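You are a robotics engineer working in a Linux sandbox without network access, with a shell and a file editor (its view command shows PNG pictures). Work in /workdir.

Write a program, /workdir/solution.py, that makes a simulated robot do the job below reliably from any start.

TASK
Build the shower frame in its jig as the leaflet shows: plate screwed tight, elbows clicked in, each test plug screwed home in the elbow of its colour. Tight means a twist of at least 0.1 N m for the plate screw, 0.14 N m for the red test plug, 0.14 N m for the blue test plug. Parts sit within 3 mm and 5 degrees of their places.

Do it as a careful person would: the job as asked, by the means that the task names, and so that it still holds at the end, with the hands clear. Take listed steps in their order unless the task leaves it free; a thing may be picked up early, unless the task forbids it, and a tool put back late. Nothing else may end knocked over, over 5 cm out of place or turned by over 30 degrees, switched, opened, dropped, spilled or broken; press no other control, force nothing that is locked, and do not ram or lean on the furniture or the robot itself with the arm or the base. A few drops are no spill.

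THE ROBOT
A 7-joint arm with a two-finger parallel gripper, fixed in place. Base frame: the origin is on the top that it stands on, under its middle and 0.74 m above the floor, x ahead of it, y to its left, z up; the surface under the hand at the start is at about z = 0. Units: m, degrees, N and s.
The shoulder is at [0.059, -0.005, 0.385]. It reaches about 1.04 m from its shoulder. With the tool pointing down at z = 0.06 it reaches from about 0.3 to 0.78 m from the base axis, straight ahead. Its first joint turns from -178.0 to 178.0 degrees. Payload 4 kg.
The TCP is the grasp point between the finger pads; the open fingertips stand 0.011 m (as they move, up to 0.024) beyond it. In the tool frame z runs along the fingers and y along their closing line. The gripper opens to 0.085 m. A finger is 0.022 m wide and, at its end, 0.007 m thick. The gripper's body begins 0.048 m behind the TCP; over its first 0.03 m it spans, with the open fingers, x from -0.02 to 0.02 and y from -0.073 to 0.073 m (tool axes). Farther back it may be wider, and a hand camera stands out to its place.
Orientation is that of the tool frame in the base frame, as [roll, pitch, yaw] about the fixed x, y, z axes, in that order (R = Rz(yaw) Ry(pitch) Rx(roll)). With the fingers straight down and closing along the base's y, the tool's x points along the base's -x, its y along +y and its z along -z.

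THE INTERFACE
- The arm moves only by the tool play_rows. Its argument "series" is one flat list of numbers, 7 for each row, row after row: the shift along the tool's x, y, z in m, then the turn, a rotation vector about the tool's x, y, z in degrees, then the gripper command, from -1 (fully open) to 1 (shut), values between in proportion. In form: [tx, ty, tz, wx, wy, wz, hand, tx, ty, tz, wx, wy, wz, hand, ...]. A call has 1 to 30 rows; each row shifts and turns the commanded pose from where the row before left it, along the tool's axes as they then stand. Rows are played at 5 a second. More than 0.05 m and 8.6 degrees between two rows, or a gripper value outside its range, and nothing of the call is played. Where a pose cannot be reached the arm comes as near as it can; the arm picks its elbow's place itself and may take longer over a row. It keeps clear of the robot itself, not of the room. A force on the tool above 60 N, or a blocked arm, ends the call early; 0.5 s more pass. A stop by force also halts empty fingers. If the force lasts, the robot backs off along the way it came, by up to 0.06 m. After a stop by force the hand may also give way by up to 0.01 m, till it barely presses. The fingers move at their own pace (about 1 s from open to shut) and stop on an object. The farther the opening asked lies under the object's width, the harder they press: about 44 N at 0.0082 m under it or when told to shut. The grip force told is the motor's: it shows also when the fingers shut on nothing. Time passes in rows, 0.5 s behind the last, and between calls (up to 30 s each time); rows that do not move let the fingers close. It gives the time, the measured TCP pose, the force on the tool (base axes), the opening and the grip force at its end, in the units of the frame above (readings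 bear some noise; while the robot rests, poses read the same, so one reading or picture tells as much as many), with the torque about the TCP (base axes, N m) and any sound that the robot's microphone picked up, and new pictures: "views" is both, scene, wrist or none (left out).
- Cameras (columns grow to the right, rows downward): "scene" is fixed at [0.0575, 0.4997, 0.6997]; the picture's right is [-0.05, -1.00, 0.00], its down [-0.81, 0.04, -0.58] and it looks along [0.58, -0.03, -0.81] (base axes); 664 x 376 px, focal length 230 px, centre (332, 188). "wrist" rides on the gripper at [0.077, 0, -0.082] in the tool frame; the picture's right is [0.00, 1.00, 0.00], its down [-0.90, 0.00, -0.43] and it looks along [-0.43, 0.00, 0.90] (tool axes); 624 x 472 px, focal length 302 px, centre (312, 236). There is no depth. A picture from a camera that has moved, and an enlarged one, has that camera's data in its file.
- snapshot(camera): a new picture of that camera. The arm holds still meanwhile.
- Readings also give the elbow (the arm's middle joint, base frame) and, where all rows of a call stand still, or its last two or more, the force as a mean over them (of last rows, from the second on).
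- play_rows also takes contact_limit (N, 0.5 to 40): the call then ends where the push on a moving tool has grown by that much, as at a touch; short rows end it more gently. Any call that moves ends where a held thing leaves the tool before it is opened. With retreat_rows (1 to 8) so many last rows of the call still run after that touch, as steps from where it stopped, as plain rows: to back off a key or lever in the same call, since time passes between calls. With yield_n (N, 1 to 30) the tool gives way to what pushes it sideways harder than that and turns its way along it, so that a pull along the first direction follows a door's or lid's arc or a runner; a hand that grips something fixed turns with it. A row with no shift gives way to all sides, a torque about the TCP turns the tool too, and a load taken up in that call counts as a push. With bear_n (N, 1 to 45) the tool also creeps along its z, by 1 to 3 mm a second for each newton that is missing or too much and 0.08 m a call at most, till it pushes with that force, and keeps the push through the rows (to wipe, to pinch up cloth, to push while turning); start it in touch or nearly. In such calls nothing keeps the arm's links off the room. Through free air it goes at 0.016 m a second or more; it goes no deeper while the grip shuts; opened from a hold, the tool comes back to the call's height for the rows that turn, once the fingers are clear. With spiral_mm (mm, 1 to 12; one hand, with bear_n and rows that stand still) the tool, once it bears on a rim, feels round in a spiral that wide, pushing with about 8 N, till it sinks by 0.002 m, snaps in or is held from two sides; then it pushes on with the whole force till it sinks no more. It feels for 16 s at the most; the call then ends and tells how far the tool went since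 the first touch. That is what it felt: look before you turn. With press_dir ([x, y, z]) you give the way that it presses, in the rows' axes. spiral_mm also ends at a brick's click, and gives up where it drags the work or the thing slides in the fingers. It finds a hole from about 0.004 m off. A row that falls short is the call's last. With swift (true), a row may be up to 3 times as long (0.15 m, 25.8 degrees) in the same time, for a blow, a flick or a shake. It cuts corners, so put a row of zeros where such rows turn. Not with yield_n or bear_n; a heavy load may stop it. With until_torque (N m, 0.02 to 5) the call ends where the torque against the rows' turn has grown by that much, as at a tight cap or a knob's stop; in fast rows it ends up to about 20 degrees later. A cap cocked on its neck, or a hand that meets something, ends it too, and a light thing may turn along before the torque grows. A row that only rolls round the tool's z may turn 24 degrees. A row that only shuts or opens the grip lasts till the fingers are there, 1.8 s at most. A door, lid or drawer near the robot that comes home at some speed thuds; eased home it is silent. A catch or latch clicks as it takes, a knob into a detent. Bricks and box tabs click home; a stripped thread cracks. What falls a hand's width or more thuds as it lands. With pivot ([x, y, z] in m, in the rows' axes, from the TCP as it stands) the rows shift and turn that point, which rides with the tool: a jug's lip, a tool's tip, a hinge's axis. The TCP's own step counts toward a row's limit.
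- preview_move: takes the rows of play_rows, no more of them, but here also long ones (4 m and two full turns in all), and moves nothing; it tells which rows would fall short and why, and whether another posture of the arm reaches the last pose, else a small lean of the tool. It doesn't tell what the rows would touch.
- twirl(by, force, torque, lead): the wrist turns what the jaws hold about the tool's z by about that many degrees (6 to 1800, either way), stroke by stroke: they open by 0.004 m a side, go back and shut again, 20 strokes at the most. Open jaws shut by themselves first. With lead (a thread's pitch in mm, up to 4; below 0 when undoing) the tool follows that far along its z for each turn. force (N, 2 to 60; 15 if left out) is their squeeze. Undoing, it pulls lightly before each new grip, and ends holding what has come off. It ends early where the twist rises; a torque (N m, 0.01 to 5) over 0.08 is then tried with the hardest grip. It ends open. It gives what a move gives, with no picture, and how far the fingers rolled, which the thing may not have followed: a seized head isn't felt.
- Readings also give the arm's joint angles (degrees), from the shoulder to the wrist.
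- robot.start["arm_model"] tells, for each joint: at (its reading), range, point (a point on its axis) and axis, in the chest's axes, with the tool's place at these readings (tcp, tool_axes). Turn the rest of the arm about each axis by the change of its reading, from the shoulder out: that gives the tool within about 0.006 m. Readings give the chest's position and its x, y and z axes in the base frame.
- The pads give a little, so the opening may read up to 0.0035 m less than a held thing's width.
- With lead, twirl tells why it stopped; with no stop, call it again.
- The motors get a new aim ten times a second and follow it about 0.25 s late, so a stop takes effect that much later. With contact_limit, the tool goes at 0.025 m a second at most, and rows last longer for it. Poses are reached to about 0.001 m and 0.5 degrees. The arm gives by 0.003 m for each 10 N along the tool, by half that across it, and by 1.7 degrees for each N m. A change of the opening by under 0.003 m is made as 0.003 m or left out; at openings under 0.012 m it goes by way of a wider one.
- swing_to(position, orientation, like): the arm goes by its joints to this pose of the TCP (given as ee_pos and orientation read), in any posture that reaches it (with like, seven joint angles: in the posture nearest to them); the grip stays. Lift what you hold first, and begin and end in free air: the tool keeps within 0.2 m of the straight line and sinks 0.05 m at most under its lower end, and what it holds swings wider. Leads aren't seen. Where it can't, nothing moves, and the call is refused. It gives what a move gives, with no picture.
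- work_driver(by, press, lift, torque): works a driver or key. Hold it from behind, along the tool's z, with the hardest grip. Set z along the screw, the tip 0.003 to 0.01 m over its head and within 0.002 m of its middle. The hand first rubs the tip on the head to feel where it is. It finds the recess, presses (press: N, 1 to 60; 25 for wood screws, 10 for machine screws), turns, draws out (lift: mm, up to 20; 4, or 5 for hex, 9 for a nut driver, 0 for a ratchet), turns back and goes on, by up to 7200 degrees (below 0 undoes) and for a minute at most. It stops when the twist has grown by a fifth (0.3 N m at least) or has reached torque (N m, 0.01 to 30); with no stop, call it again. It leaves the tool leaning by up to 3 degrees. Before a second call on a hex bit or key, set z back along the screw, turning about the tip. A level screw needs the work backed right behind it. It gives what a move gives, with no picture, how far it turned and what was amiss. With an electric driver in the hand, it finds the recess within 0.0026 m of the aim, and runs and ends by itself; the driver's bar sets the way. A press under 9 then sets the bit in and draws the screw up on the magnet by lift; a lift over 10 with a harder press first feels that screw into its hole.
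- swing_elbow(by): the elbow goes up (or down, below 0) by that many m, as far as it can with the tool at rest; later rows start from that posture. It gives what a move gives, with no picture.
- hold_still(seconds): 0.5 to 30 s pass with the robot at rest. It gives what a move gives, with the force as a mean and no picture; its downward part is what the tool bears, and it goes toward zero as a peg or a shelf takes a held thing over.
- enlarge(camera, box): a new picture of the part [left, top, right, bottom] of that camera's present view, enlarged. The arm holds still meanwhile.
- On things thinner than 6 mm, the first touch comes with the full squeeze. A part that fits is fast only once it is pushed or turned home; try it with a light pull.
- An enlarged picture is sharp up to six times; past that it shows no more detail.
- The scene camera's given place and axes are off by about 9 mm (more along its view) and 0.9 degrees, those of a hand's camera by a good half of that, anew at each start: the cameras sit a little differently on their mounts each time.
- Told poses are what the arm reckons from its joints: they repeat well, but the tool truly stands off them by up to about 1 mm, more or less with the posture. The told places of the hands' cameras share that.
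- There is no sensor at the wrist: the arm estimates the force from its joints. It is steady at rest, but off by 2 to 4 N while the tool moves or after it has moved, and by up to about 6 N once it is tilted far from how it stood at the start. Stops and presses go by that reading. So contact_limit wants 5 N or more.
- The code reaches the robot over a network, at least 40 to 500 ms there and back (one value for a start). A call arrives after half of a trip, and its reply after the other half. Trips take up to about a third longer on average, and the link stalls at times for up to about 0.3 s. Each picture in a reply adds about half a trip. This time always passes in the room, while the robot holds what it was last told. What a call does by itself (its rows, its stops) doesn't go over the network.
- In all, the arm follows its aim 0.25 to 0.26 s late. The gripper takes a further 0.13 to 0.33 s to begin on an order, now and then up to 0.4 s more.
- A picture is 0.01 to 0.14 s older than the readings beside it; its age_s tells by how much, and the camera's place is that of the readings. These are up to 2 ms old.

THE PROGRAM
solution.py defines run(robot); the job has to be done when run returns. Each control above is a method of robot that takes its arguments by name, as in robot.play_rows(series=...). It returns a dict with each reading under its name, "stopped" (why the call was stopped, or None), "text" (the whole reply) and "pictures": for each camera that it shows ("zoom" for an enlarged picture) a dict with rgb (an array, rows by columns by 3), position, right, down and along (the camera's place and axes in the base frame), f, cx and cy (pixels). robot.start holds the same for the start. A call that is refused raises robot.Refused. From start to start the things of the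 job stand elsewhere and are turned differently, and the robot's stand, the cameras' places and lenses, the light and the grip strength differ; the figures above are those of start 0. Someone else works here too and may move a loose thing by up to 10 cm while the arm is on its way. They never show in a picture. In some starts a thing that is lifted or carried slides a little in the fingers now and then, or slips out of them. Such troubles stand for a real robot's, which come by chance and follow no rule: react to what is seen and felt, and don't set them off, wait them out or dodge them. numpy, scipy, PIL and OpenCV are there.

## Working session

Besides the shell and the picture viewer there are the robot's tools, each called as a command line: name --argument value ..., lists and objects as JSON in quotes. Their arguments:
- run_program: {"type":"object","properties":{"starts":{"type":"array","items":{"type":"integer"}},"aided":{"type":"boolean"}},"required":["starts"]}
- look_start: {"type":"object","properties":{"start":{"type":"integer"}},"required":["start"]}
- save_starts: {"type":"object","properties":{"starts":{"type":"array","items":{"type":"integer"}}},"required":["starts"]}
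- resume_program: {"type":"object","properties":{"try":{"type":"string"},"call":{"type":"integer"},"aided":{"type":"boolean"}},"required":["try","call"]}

Start 0 reads:
time_s: 0.0
ee_pos: [0.4365, 0.1522, 0.3086]
orientation: [-180.0, 0.0, -180.0]
force: [0.0, 0.0, 0.0]
torque: [0.0, 0.0, 0.0]
gripper_width: 0.0851
gripper_force: 0.1
joint angles: [-10.1, 25.7, -45.0, 101.2, 20.4, 61.5, 138.0]
elbow: [0.235, -0.038, 0.7661]
chest position: [0.0, -0.0, 0.3848]
chest axes: [[1.0, -0.0002, 0.0], [0.0002, 1.0, 0.0], [0.0, 0.0, 1.0]]
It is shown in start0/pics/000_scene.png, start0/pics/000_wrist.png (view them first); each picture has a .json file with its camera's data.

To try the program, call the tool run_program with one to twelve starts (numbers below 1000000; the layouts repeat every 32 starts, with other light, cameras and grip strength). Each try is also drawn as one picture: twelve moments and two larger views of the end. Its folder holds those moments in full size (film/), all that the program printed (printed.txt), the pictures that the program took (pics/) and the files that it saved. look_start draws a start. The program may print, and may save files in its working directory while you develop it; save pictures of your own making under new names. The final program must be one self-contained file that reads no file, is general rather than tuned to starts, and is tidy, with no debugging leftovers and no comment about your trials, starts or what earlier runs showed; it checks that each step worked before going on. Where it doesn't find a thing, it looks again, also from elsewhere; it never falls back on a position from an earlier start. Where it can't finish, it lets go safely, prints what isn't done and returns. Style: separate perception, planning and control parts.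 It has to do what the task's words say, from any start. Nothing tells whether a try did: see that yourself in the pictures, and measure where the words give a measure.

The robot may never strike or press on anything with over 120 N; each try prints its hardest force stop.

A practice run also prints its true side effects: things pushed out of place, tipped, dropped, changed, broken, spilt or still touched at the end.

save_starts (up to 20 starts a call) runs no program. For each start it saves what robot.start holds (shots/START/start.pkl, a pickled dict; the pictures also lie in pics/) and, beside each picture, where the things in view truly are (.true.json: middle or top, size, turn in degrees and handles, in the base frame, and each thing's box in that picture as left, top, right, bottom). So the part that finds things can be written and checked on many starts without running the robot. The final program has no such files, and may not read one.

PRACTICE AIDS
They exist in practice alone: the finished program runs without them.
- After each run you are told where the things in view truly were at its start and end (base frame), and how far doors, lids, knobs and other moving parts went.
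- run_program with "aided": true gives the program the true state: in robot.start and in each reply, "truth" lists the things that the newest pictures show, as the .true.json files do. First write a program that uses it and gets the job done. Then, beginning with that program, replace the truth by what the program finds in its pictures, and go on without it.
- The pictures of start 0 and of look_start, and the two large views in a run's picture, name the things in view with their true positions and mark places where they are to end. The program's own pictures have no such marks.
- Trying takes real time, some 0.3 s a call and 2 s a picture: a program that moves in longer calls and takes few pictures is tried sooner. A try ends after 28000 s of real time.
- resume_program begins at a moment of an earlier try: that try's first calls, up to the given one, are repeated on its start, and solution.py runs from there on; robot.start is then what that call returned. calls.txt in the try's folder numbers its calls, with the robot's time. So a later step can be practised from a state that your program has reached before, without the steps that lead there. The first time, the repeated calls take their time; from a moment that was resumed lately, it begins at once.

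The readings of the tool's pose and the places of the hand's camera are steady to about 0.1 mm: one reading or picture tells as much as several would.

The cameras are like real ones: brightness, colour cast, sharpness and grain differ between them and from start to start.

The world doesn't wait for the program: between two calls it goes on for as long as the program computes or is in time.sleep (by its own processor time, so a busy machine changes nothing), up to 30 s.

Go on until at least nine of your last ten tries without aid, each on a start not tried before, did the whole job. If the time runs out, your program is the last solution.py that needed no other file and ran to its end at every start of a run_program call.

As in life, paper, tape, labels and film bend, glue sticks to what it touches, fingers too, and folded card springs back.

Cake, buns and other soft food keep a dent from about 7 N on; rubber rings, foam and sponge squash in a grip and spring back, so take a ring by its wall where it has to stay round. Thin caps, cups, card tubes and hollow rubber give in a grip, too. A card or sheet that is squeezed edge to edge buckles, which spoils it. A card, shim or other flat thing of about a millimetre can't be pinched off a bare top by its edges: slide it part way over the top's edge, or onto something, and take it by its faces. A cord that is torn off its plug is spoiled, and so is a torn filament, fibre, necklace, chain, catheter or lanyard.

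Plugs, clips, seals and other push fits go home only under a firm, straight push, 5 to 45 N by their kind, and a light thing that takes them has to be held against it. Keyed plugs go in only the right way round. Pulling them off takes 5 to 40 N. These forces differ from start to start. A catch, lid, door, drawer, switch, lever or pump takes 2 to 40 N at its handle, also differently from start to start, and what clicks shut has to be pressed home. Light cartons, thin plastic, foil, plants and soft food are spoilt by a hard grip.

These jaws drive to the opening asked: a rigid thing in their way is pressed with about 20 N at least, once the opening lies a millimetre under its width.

```bash
cd /workdir && ls -laR . | head -50 && cat start0/pics/*.json; nproc; free -g; python3 -c "import cv2, scipy, numpy; print(cv2.__version__, scipy.__version__, numpy.__version__)"; python3 --version
```

```text
.:
total 16
drwxr-xr-x  4 agent agent 4096 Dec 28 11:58 .
drwxr-xr-x 22 root  root  4096 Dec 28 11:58 ..
drwxr-xr-x  2 agent agent 4096 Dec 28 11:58 pics
drwxr-xr-x  3 agent agent 4096 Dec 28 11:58 start0

./pics:
total 8
drwxr-xr-x 2 agent agent 4096 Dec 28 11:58 .
drwxr-xr-x 4 agent agent 4096 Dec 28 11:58 ..

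./start0:
total 12
drwxr-xr-x 3 agent agent 4096 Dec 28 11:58 .
drwxr-xr-x 4 agent agent 4096 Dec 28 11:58 ..
drwxr-xr-x 2 agent agent 4096 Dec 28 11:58 pics

./start0/pics:
total 824
drwxr-xr-x 2 agent agent   4096 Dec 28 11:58 .
drwxr-xr-x 3 agent agent   4096 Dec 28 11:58 ..
-rw-r--r-- 1 agent agent    199 Jan  1  1970 000_scene.json
-rw-r--r-- 1 agent agent 379783 Jan  1  1970 000_scene.png
-rw-r--r-- 1 agent agent    194 Jan  1  1970 000_wrist.json
-rw-r--r-- 1 agent agent 443358 Jan  1  1970 000_wrist.png
{"position": [0.0575, 0.4997, 0.6997], "right": [-0.0473, -0.9989, 0.0], "down": [-0.8116, 0.0384, -0.5829], "along": [0.5822, -0.0276, -0.8126], "f": 230.5, "cx": 332.0, "cy": 188.0, "age_s": 0.019}{"position": [0.3607, 0.1525, 0.3901], "right": [0.0011, 1.0, 0.0007], "down": [0.9026, -0.0013, 0.4304], "along": [0.4304, 0.0001, -0.9026], "f": 301.7, "cx": 312.0, "cy": 236.0, "age_s": 0.04}2
               total        used        free      shared  buff/cache   available
Mem:               3           0           3           0           0           3
Swap:              0           0           0
4.12.0 1.16.1 2.3.5
Python 3.13.15
```

View /workdir/start0/pics/000_scene.png

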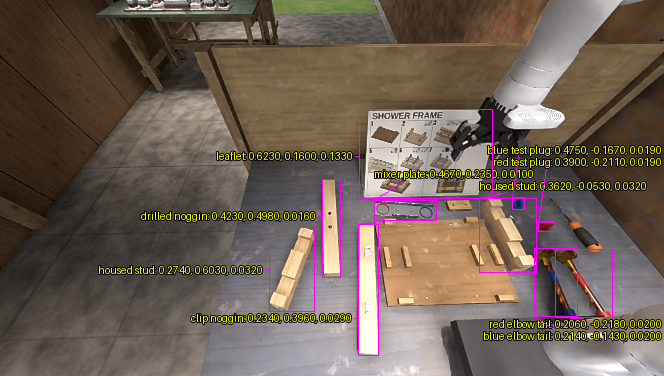

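View /workdir/start0/pics/000_wrist.png

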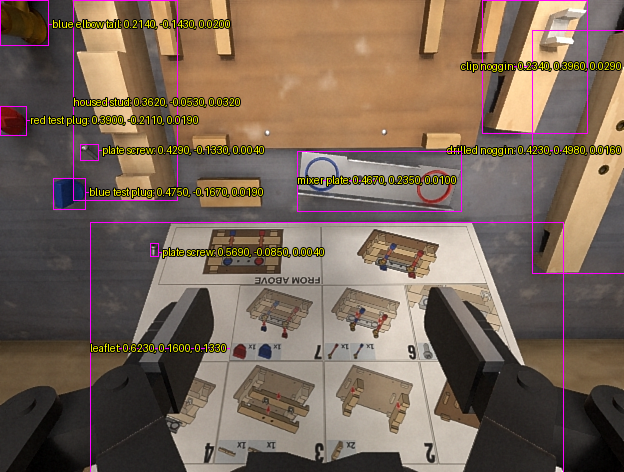

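save_starts --starts '[0,1,2,3,4,5,6,7,8,9,10,11,12,13,14,15]'

```text
shots/0: start.pkl, pics/000_scene.true.json, pics/000_wrist.true.json
shots/1: start.pkl, pics/000_scene.true.json, pics/000_wrist.true.json
shots/2: start.pkl, pics/000_scene.true.json, pics/000_wrist.true.json
shots/3: start.pkl, pics/000_scene.true.json, pics/000_wrist.true.json
shots/4: start.pkl, pics/000_scene.true.json, pics/000_wrist.true.json
shots/5: start.pkl, pics/000_scene.true.json, pics/000_wrist.true.json
shots/6: start.pkl, pics/000_scene.true.json, pics/000_wrist.true.json
shots/7: start.pkl, pics/000_scene.true.json, pics/000_wrist.true.json
shots/8: start.pkl, pics/000_scene.true.json, pics/000_wrist.true.json
shots/9: start.pkl, pics/000_scene.true.json, pics/000_wrist.true.json
shots/10: start.pkl, pics/000_scene.true.json, pics/000_wrist.true.json
shots/11: start.pkl, pics/000_scene.true.json, pics/000_wrist.true.json
shots/12: start.pkl, pics/000_scene.true.json, pics/000_wrist.true.json
shots/13: start.pkl, pics/000_scene.true.json, pics/000_wrist.true.json
shots/14: start.pkl, pics/000_scene.true.json, pics/000_wrist.true.json
shots/15: start.pkl, pics/000_scene.true.json, pics/000_wrist.true.json
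```

```bash
cd /workdir && ls -R shots | head -30; cat shots/0/*.true.json; ls pics | head; python3 -c "
import pickle
d=pickle.load(open('shots/0/start.pkl','rb'))
for k,v in d.items():
    if k!='pictures': print(k, v)
"
```

```text
shots:
0
1
10
11
12
13
14
15
2
3
4
5
6
7
8
9

shots/0:
pics
start.pkl

shots/0/pics:
000_scene.json
000_scene.png
000_scene.true.json
000_wrist.json
000_wrist.png
000_wrist.true.json

stopped None
text time_s: 0.0
ee_pos: [0.4365, 0.1522, 0.3086]
orientation: [-180.0, 0.0, -180.0]
force: [0.0, 0.0, 0.0]
torque: [0.0, 0.0, 0.0]
gripper_width: 0.0851
gripper_force: 0.1
joint angles: [-10.1, 25.7, -45.0, 101.2, 20.4, 61.5, 138.0]
elbow: [0.235, -0.038, 0.7661]
chest position: [0.0, -0.0, 0.3848]
chest axes: [[1.0, -0.0002, 0.0], [0.0002, 1.0, 0.0], [0.0, 0.0, 1.0]]
time_s 0.0
ee_pos [0.4365, 0.1522, 0.3086]
orientation [-180.0, 0.0, -180.0]
force [0.0, 0.0, 0.0]
torque [0.0, 0.0, 0.0]
gripper_width 0.0851
gripper_force 0.1
joint angles [-10.1, 25.7, -45.0, 101.2, 20.4, 61.5, 138.0]
elbow [0.235, -0.038, 0.7661]
chest position [0.0, -0.0, 0.3848]
chest axes [[1.0, -0.0002, 0.0], [0.0002, 1.0, 0.0], [0.0, 0.0, 1.0]]
arm_model {'at': [-10.06, 25.72, -45.0, 101.21, 20.42, 61.54, 137.96], 'range': [[-175.0, 175.0], [-126.0, 126.0], [-175.0, 175.0], [2.0, 145.0], [-175.0, 175.0], [-117.0, 117.0], [-175.0, 175.0]], 'point': [[0.06, 0.0, -0.1283], [0.0591, -0.0053, 0.0], [0.1478, -0.0275, 0.1896], [0.2345, -0.0383, 0.3811], [0.3675, 0.0895, 0.2838], [0.4366, 0.1519, 0.2333], [0.4366, 0.1521, 0.0659]], 'axis': [[0.0, 0.0, 1.0], [0.1748, 0.9846, 0.0], [-0.4273, 0.0758, -0.9009], [-0.5036, 0.8076, 0.3069], [-0.6535, -0.5884, 0.4761], [-0.6692, 0.7431, 0.0], [-0.0004, -0.0003, 1.0]], 'slides': [False, False, False, False, False, False, False], 'tcp': [0.4366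, 0.1522, -0.0762], 'tool_axes': [[-1.0, 0.0006, -0.0004], [0.0006, 1.0, 0.0003], [0.0004, 0.0003, -1.0]]}cat: 'shots/0/*.true.json': No such file or directory
```

```bash
cd /workdir && cat shots/0/pics/000_scene.true.json; echo; echo; cat shots/0/pics/000_wrist.true.json; python3 -c "
from PIL import Image
ims=[Image.open(f'shots/{i}/pics/000_scene.png') for i in range(16)]
print([i.size for i in ims])
for k in range(2):
    W=Image.new('RGB',(664*2,376*4))
    for j in range(8):
        W.paste(ims[k*8+j],((j%2)*664,(j//2)*376))
    W.save(f'/tmp/sc{k}.png')
"
```

```text
{"time_s": 0.0, "things": [{"name": "housed stud", "centre": [0.274, 0.603, 0.032], "size": [0.22, 0.038, 0.063], "yaw": -19.0, "tilt": 0, "foot_top_z": [0.0, 0.063], "box": [269, 227, 314, 311]}, {"name": "housed stud", "centre": [0.362, -0.053, 0.032], "size": [0.22, 0.038, 0.063], "yaw": -180.0, "tilt": 0, "foot_top_z": [0.0, 0.063], "box": [479, 198, 536, 272]}, {"name": "drilled noggin", "centre": [0.423, 0.498, 0.016], "size": [0.34, 0.045, 0.032], "yaw": 1.0, "tilt": 0, "foot_top_z": [0.0, 0.032], "box": [322, 179, 340, 277]}, {"name": "clip noggin", "centre": [0.234, 0.396, 0.029], "size": [0.34, 0.045, 0.057], "yaw": 174.0, "tilt": 0, "foot_top_z": [0.0, 0.057], "box": [358, 224, 378, 355]}, {"name": "mixer plate", "centre": [0.467, 0.235, 0.01], "size": [0.208, 0.052, 0.019], "yaw": -97.0, "tilt": 0, "foot_top_z": [0.0, 0.019], "box": [374, 200, 436, 220]}, {"name": "plate screw", "centre": [0.569, -0.085, 0.004], "size": [0.011, 0.011, 0.02], "yaw": -20.0, "tilt": 79, "foot_top_z": [-0.003, 0.012]}, {"name": "red elbow tail", "centre": [0.206, -0.218, 0.02], "size": [0.036, 0.198, 0.04], "yaw": -88.0, "tilt": 0, "foot_top_z": [0.0, 0.04], "box": [555, 249, 612, 317]}, {"name": "red test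 plug", "centre": [0.39, -0.211, 0.019], "size": [0.034, 0.032, 0.037], "yaw": -92.0, "tilt": 0, "foot_top_z": [0.0, 0.037], "box": [538, 222, 555, 231]}, {"name": "plate screw", "centre": [0.429, -0.133, 0.004], "size": [0.011, 0.011, 0.02], "yaw": -22.0, "tilt": 79, "foot_top_z": [-0.004, 0.013]}, {"name": "blue elbow tail", "centre": [0.214, -0.143, 0.02], "size": [0.036, 0.198, 0.04], "yaw": -99.0, "tilt": 0, "foot_top_z": [0.0, 0.04], "box": [534, 248, 577, 316]}, {"name": "blue test plug", "centre": [0.475, -0.167, 0.019], "size": [0.034, 0.032, 0.037], "yaw": -16.0, "tilt": 0, "foot_top_z": [0.0, 0.037], "box": [512, 197, 524, 209]}, {"name": "leaflet", "centre": [0.623, 0.16, 0.133], "size": [0.42, 0.193, 0.265], "yaw": -90.0, "tilt": 0, "foot_top_z": [0.0, 0.265], "box": [359, 109, 492, 198]}]}

{"time_s": 0.0, "things": [{"name": "housed stud", "centre": [0.274, 0.603, 0.032], "size": [0.22, 0.038, 0.063], "yaw": -19.0, "tilt": 0, "foot_top_z": [0.0, 0.063]}, {"name": "housed stud", "centre": [0.362, -0.053, 0.032], "size": [0.22, 0.038, 0.063], "yaw": -180.0, "tilt": 0, "foot_top_z": [0.0, 0.063], "box": [73, 0, 177, 200]}, {"name": "drilled noggin", "centre": [0.423, 0.498, 0.016], "size": [0.34, 0.045, 0.032], "yaw": 1.0, "tilt": 0, "foot_top_z": [0.0, 0.032], "box": [532, 30, 624, 273]}, {"name": "clip noggin", "centre": [0.234, 0.396, 0.029], "size": [0.34, 0.045, 0.057], "yaw": 174.0, "tilt": 0, "foot_top_z": [0.0, 0.057], "box": [482, 0, 587, 133]}, {"name": "mixer plate", "centre": [0.467, 0.235, 0.01], "size": [0.208, 0.052, 0.019], "yaw": -97.0, "tilt": 0, "foot_top_z": [0.0, 0.019], "box": [297, 151, 461, 211]}, {"name": "plate screw", "centre": [0.569, -0.085, 0.004], "size": [0.011, 0.011, 0.02], "yaw": -20.0, "tilt": 79, "foot_top_z": [-0.003, 0.012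], "box": [150, 243, 158, 256]}, {"name": "red elbow tail", "centre": [0.206, -0.218, 0.02], "size": [0.036, 0.198, 0.04], "yaw": -88.0, "tilt": 0, "foot_top_z": [0.0, 0.04]}, {"name": "red test plug", "centre": [0.39, -0.211, 0.019], "size": [0.034, 0.032, 0.037], "yaw": -92.0, "tilt": 0, "foot_top_z": [0.0, 0.037], "box": [0, 106, 26, 135]}, {"name": "plate screw", "centre": [0.429, -0.133, 0.004], "size": [0.011, 0.011, 0.02], "yaw": -22.0, "tilt": 79, "foot_top_z": [-0.004, 0.013], "box": [80, 144, 98, 160]}, {"name": "blue elbow tail", "centre": [0.214, -0.143, 0.02], "size": [0.036, 0.198, 0.04], "yaw": -99.0, "tilt": 0, "foot_top_z": [0.0, 0.04], "box": [0, 0, 48, 45]}, {"name": "blue test plug", "centre": [0.475, -0.167, 0.019], "size": [0.034, 0.032, 0.037], "yaw": -16.0, "tilt": 0, "foot_top_z": [0.0, 0.037], "box": [53, 178, 85, 209]}, {"name": "leaflet", "centre": [0.623, 0.16, 0.133], "size": [0.42, 0.193, 0.265], "yaw": -90.0, "tilt": 0, "foot_top_z": [0.0, 0.265], "box": [90, 222, 563, 472]}]}[(664, 376), (664, 376), (664, 376), (664, 376), (664, 376), (664, 376), (664, 376), (664, 376), (664, 376), (664, 376), (664, 376), (664, 376), (664, 376), (664, 376), (664, 376), (664, 376)]
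```

View /tmp/sc0.png

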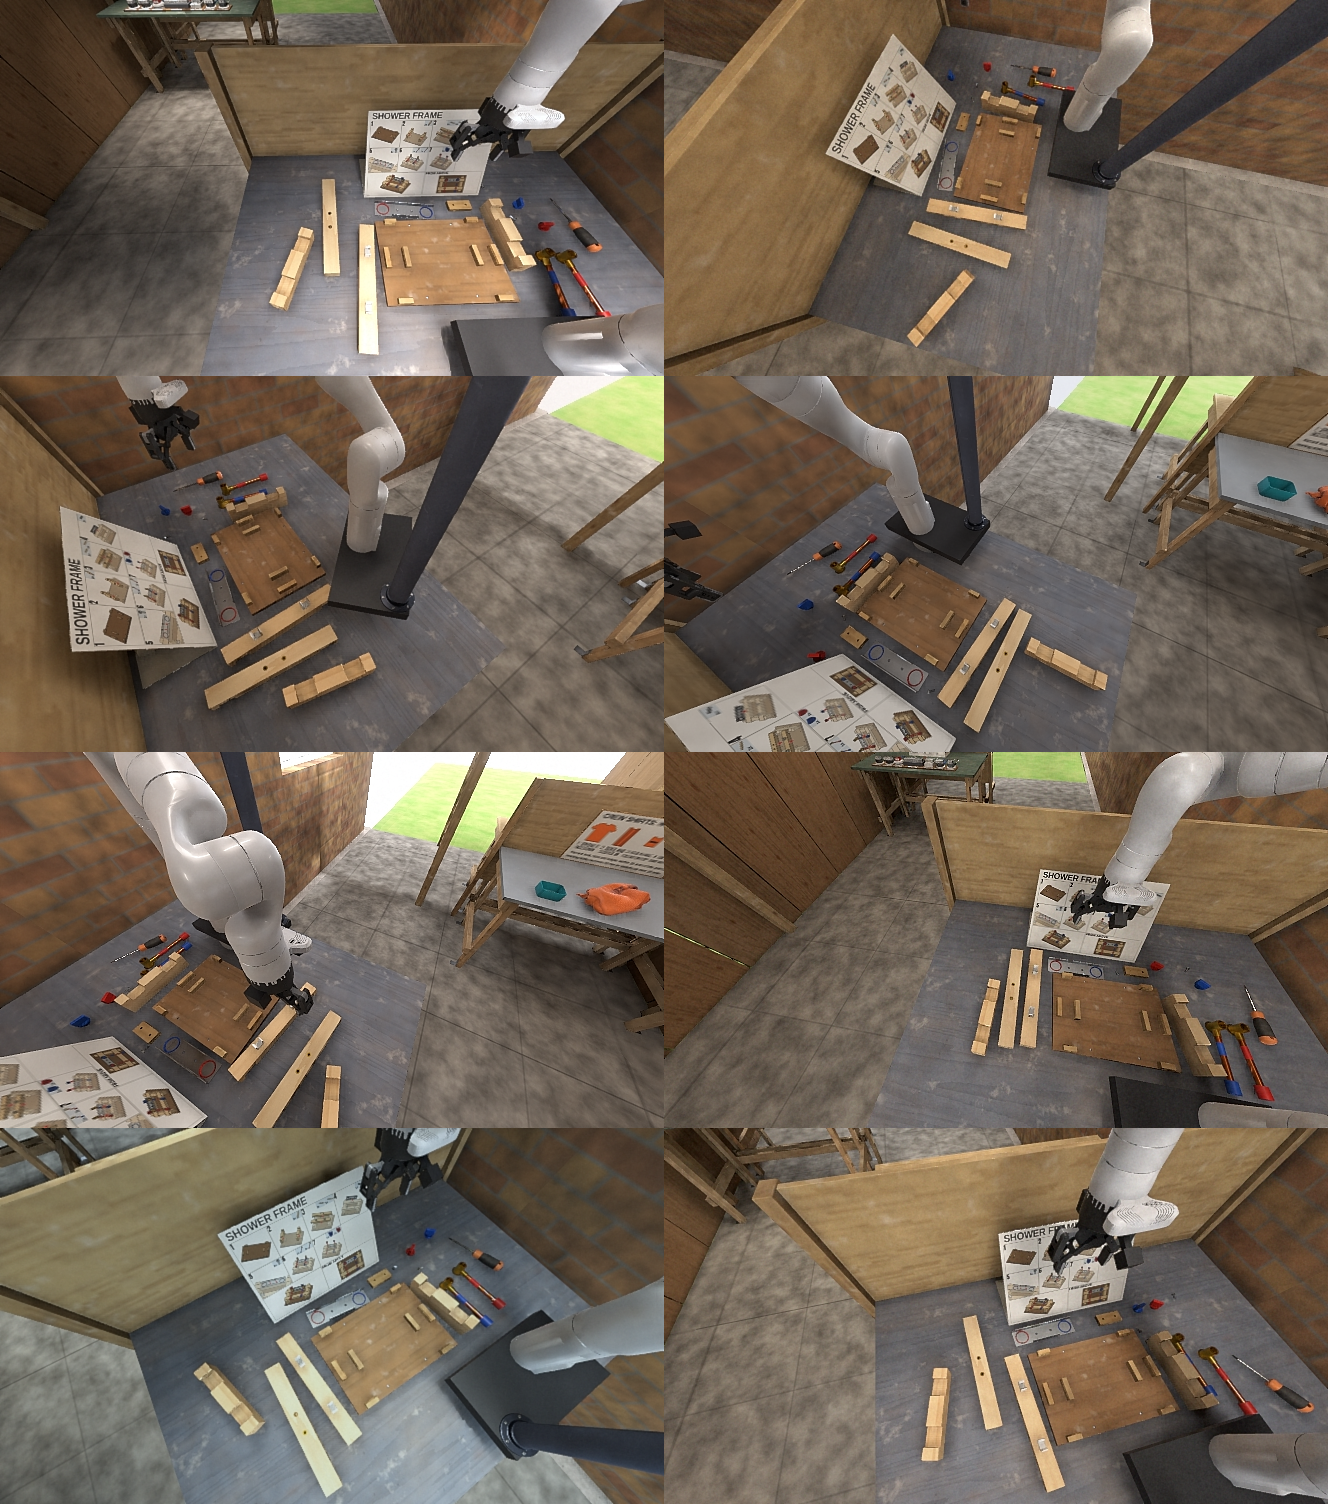

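save_starts --starts '[16,17,18,19,20,21,22,23,24,25,26,27,28,29,30,31]'

```text
shots/16: start.pkl, pics/000_scene.true.json, pics/000_wrist.true.json
shots/17: start.pkl, pics/000_scene.true.json, pics/000_wrist.true.json
shots/18: start.pkl, pics/000_scene.true.json, pics/000_wrist.true.json
shots/19: start.pkl, pics/000_scene.true.json, pics/000_wrist.true.json
shots/20: start.pkl, pics/000_scene.true.json, pics/000_wrist.true.json
shots/21: start.pkl, pics/000_scene.true.json, pics/000_wrist.true.json
shots/22: start.pkl, pics/000_scene.true.json, pics/000_wrist.true.json
shots/23: start.pkl, pics/000_scene.true.json, pics/000_wrist.true.json
shots/24: start.pkl, pics/000_scene.true.json, pics/000_wrist.true.json
shots/25: start.pkl, pics/000_scene.true.json, pics/000_wrist.true.json
shots/26: start.pkl, pics/000_scene.true.json, pics/000_wrist.true.json
shots/27: start.pkl, pics/000_scene.true.json, pics/000_wrist.true.json
shots/28: start.pkl, pics/000_scene.true.json, pics/000_wrist.true.json
shots/29: start.pkl, pics/000_scene.true.json, pics/000_wrist.true.json
shots/30: start.pkl, pics/000_scene.true.json, pics/000_wrist.true.json
shots/31: start.pkl, pics/000_scene.true.json, pics/000_wrist.true.json
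```

```bash
cd /workdir && python3 -c "
import json,pickle,collections
rows=collections.defaultdict(list)
for i in range(32):
    d=pickle.load(open(f'shots/{i}/start.pkl','rb'))
    s=d['pictures']['scene'];w=d['pictures']['wrist']
    print(i,d['ee_pos'],d['orientation'],d['joint angles'],d['chest position'],'cam',[round(float(v),2) for v in s['position']],s['f'],w['f'],w['rgb'].shape)
    th={}
    for c in ('scene','wrist'):
        t=json.load(open(f'shots/{i}/pics/000_{c}.true.json'))
        for x in t['things']:
            th[(x['name'],tuple(x['centre']))]=x
    for (n,c),x in th.items(): rows[n].append((i,c,x['yaw'],x['tilt'],x['size']))
for n,r in rows.items():
    print(n)
    for x in r: print('   ',x)
" > /tmp/tab.txt; head -32 /tmp/tab.txt; grep -v '^ ' /tmp/tab.txt | tail -n +33
```

```text
0 [0.4365, 0.1522, 0.3086] [-180.0, 0.0, -180.0] [-10.1, 25.7, -45.0, 101.2, 20.4, 61.5, 138.0] [0.0, -0.0, 0.3848] cam [0.06, 0.5, 0.7] 230.5 301.7 (472, 624, 3)
1 [0.4687, -0.162, 0.3382] [180.0, 0.0, -180.0] [5.6, 24.0, 39.5, 94.0, -16.2, 67.9, -142.3] [-0.0, 0.0002, 0.3849] cam [0.22, 0.5, 0.7] 201.6 301.7 (472, 624, 3)
2 [0.5594, -0.0193, 0.3101] [180.0, 0.0, -180.0] [-37.2, 49.1, -70.7, 82.2, 46.2, 80.9, 146.0] [-0.0001, 0.0001, 0.3848] cam [0.05, 0.49, 0.7] 251.1 301.7 (472, 624, 3)
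3 [0.5248, -0.1424, 0.284] [180.0, 0.1, 180.0] [9.3, 34.6, 42.8, 90.4, -25.2, 64.9, -140.8] [-0.0, -0.0001, 0.3849] cam [0.39, 0.5, 0.7] 201.6 301.7 (472, 624, 3)
4 [0.2678, 0.4701, 0.2754] [-180.0, 0.0, -180.0] [62.3, 34.5, -6.2, 83.7, 4.0, 62.0, 110.7] [0.0001, 0.0, 0.3847] cam [0.39, 0.65, 0.7] 201.6 301.7 (472, 624, 3)
5 [0.452, 0.3007, 0.2814] [180.0, -0.1, 179.9] [28.4, 32.5, -14.2, 87.2, 8.5, 61.4, 135.4] [-0.0002, -0.0001, 0.3846] cam [0.06, 0.5, 0.7] 201.6 301.7 (472, 624, 3)
6 [0.5186, 0.1622, 0.3175] [-180.0, 0.0, -180.0] [-8.7, 36.6, -48.0, 84.6, 27.9, 71.2, 137.3] [0.0003, 0.0, 0.3848] cam [0.22, 0.5, 0.7] 231.1 301.7 (472, 624, 3)
7 [0.4749, 0.264, 0.3555] [-180.0, 0.0, 179.9] [20.9, 28.5, -18.5, 79.8, 9.1, 73.0, 140.0] [-0.0, -0.0, 0.3848] cam [0.23, 0.5, 0.7] 228.4 301.7 (472, 624, 3)
8 [0.4314, 0.1486, 0.322] [-180.0, 0.0, -179.9] [-12.7, 24.6, -48.1, 100.9, 20.3, 63.6, 138.1] [0.0, -0.0002, 0.3848] cam [0.05, 0.64, 0.7] 244.1 301.7 (472, 624, 3)
9 [0.543, -0.0194, 0.2694] [-180.0, 0.0, 180.0] [26.4, 36.6, 46.8, 92.2, -29.0, 64.0, -152.1] [-0.0001, 0.0002, 0.3849] cam [0.22, 0.64, 0.7] 201.6 301.7 (472, 624, 3)
10 [0.3247, 0.3945, 0.2481] [179.9, 0.0, 179.9] [51.0, 32.1, -7.6, 94.3, 5.0, 53.9, 119.5] [-0.0, 0.0, 0.3849] cam [0.4, 0.5, 0.54] 233.5 301.7 (472, 624, 3)
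11 [0.4088, 0.3385, 0.2482] [-180.0, 0.0, 180.0] [38.7, 33.3, -8.3, 91.9, 5.5, 55.1, 131.2] [0.0001, 0.0001, 0.3847] cam [0.06, 0.5, 0.54] 245.7 301.7 (472, 624, 3)
12 [0.4823, 0.1514, 0.3418] [180.0, 0.0, -180.0] [-9.2, 28.7, -44.2, 89.7, 20.9, 70.1, 141.3] [0.0001, 0.0001, 0.3847] cam [0.22, -0.49, 0.7] 248.3 301.7 (472, 624, 3)
13 [0.4493, 0.0982, 0.3564] [180.0, 0.0, 180.0] [-18.2, 21.1, -44.1, 96.7, 15.6, 68.6, 150.3] [0.0001, -0.0, 0.385] cam [0.4, 0.64, 0.7] 201.6 301.7 (472, 624, 3)
14 [0.5614, -0.1383, 0.2931] [-180.0, 0.0, 180.0] [9.8, 38.8, 44.7, 82.0, -27.8, 70.5, -142.2] [-0.0001, 0.0001, 0.3848] cam [0.23, 0.5, 0.7] 227.2 301.7 (472, 624, 3)
15 [0.4906, -0.2344, 0.3] [-179.9, 0.1, -180.0] [-11.9, 31.0, 26.6, 87.6, -14.7, 64.8, -138.6] [0.0, -0.0001, 0.3849] cam [0.22, 0.64, 0.7] 204.4 301.7 (472, 624, 3)
16 [0.2018, 0.5046, 0.2568] [180.0, 0.0, 180.0] [72.2, 36.8, -3.4, 83.0, 2.3, 60.2, 104.0] [0.0001, 0.0001, 0.3848] cam [0.4, 0.65, 0.7] 308.2 301.7 (472, 624, 3)
17 [0.4159, 0.3996, 0.2487] [-180.0, 0.0, 180.0] [43.5, 39.0, -8.0, 80.9, 5.8, 60.5, 127.3] [0.0, -0.0001, 0.3848] cam [0.06, 0.5, 0.7] 294.1 301.7 (472, 624, 3)
18 [0.512, 0.091, 0.3385] [180.0, 0.1, 180.0] [-20.5, 33.1, -51.8, 87.5, 26.8, 72.4, 145.0] [0.0001, 0.0001, 0.3849] cam [0.05, 0.65, 0.54] 201.6 301.7 (472, 624, 3)
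19 [0.5437, -0.0084, 0.2765] [180.0, 0.1, 179.9] [-32.9, 42.6, -55.8, 89.1, 37.0, 68.4, 150.1] [0.0001, -0.0001, 0.3847] cam [0.39, -0.49, 0.7] 201.6 301.7 (472, 624, 3)
20 [0.5247, -0.1415, 0.3137] [-180.0, 0.0, 180.0] [13.1, 34.3, 49.8, 87.6, -27.2, 70.8, -139.2] [0.0001, -0.0001, 0.3848] cam [0.22, 0.5, 0.7] 201.6 301.7 (472, 624, 3)
21 [0.5042, -0.2034, 0.2847] [-179.9, 0.0, 180.0] [-4.1, 32.7, 32.7, 89.5, -19.0, 63.4, -138.7] [-0.0001, 0.0002, 0.385] cam [0.22, -0.5, 0.7] 245.2 301.7 (472, 624, 3)
22 [0.543, -0.0275, 0.3461] [-180.0, 0.1, 179.8] [37.8, 44.7, 79.7, 84.9, -44.0, 86.3, -138.8] [0.0001, -0.0001, 0.3848] cam [0.4, -0.49, 0.54] 216.9 301.7 (472, 624, 3)
23 [0.3954, 0.373, 0.3113] [180.0, 0.0, -180.0] [48.0, 30.5, 0.2, 83.2, -0.1, 66.3, 132.2] [0.0001, 0.0002, 0.3848] cam [0.06, 0.5, 0.7] 242.0 301.7 (472, 624, 3)
24 [0.518, -0.1648, 0.3188] [180.0, 0.1, -180.0] [6.4, 32.1, 42.6, 86.8, -22.6, 69.9, -140.4] [-0.0001, -0.0001, 0.3848] cam [0.4, 0.49, 0.7] 267.8 301.7 (472, 624, 3)
25 [0.3363, 0.3282, 0.2758] [180.0, -0.1, -180.0] [43.5, 24.8, -8.7, 101.0, 4.4, 54.6, 126.0] [0.0001, 0.0, 0.3849] cam [0.05, 0.5, 0.7] 221.4 301.7 (472, 624, 3)
26 [0.5382, 0.0755, 0.2617] [180.0, 0.0, 180.0] [-22.1, 43.2, -53.8, 90.2, 37.2, 66.0, 140.1] [-0.0001, -0.0, 0.3848] cam [0.22, -0.49, 0.7] 201.6 301.7 (472, 624, 3)
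27 [0.5353, -0.093, 0.3434] [180.0, 0.0, 179.8] [19.1, 32.3, 50.0, 84.6, -25.1, 74.8, -147.0] [-0.0001, 0.0001, 0.3847] cam [0.06, 0.5, 0.7] 201.6 301.7 (472, 624, 3)
28 [0.533, -0.1064, 0.3478] [180.0, 0.0, -180.0] [16.4, 31.6, 48.2, 84.0, -23.9, 75.1, -146.3] [-0.0, -0.0, 0.3849] cam [0.4, 0.64, 0.7] 201.6 301.7 (472, 624, 3)
29 [0.4964, 0.1386, 0.2899] [179.9, 0.1, -180.0] [-12.3, 34.8, -47.4, 93.2, 27.8, 64.3, 137.8] [0.0, 0.0001, 0.3847] cam [0.05, 0.5, 0.7] 201.6 301.7 (472, 624, 3)
30 [0.5423, 0.0354, 0.3493] [-179.9, 0.1, -180.0] [-32.2, 44.2, -71.2, 81.4, 41.7, 83.3, 141.8] [0.0001, -0.0, 0.3848] cam [0.22, -0.64, 0.7] 270.8 301.7 (472, 624, 3)
31 [0.5694, 0.1632, 0.2583] [180.0, 0.0, -180.0] [-2.5, 43.4, -37.0, 79.6, 26.9, 65.9, 142.0] [0.0002, 0.0001, 0.3849] cam [0.06, 0.5, 0.54] 233.4 301.7 (472, 624, 3)
housed stud
drilled noggin
clip noggin
mixer plate
plate screw
red elbow tail
red test plug
blue elbow tail
blue test plug
leaflet
orange screwdriver
```

look_start --start 5

```text
time_s: 0.0
ee_pos: [0.452, 0.3007, 0.2814]
orientation: [180.0, -0.1, 179.9]
force: [0.0, 0.0, 0.0]
torque: [0.0, 0.0, 0.0]
gripper_width: 0.0851
gripper_force: 0.0
joint angles: [28.4, 32.5, -14.2, 87.2, 8.5, 61.4, 135.4]
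elbow: [0.26, 0.102, 0.7409]
chest position: [-0.0002, -0.0001, 0.3846]
chest axes: [[1.0, -0.0002, 0.0], [0.0002, 1.0, 0.0], [0.0, 0.0, 1.0]]
pictures: runs/003_start5/pics/000_scene.png, runs/003_start5/pics/000_wrist.png
```

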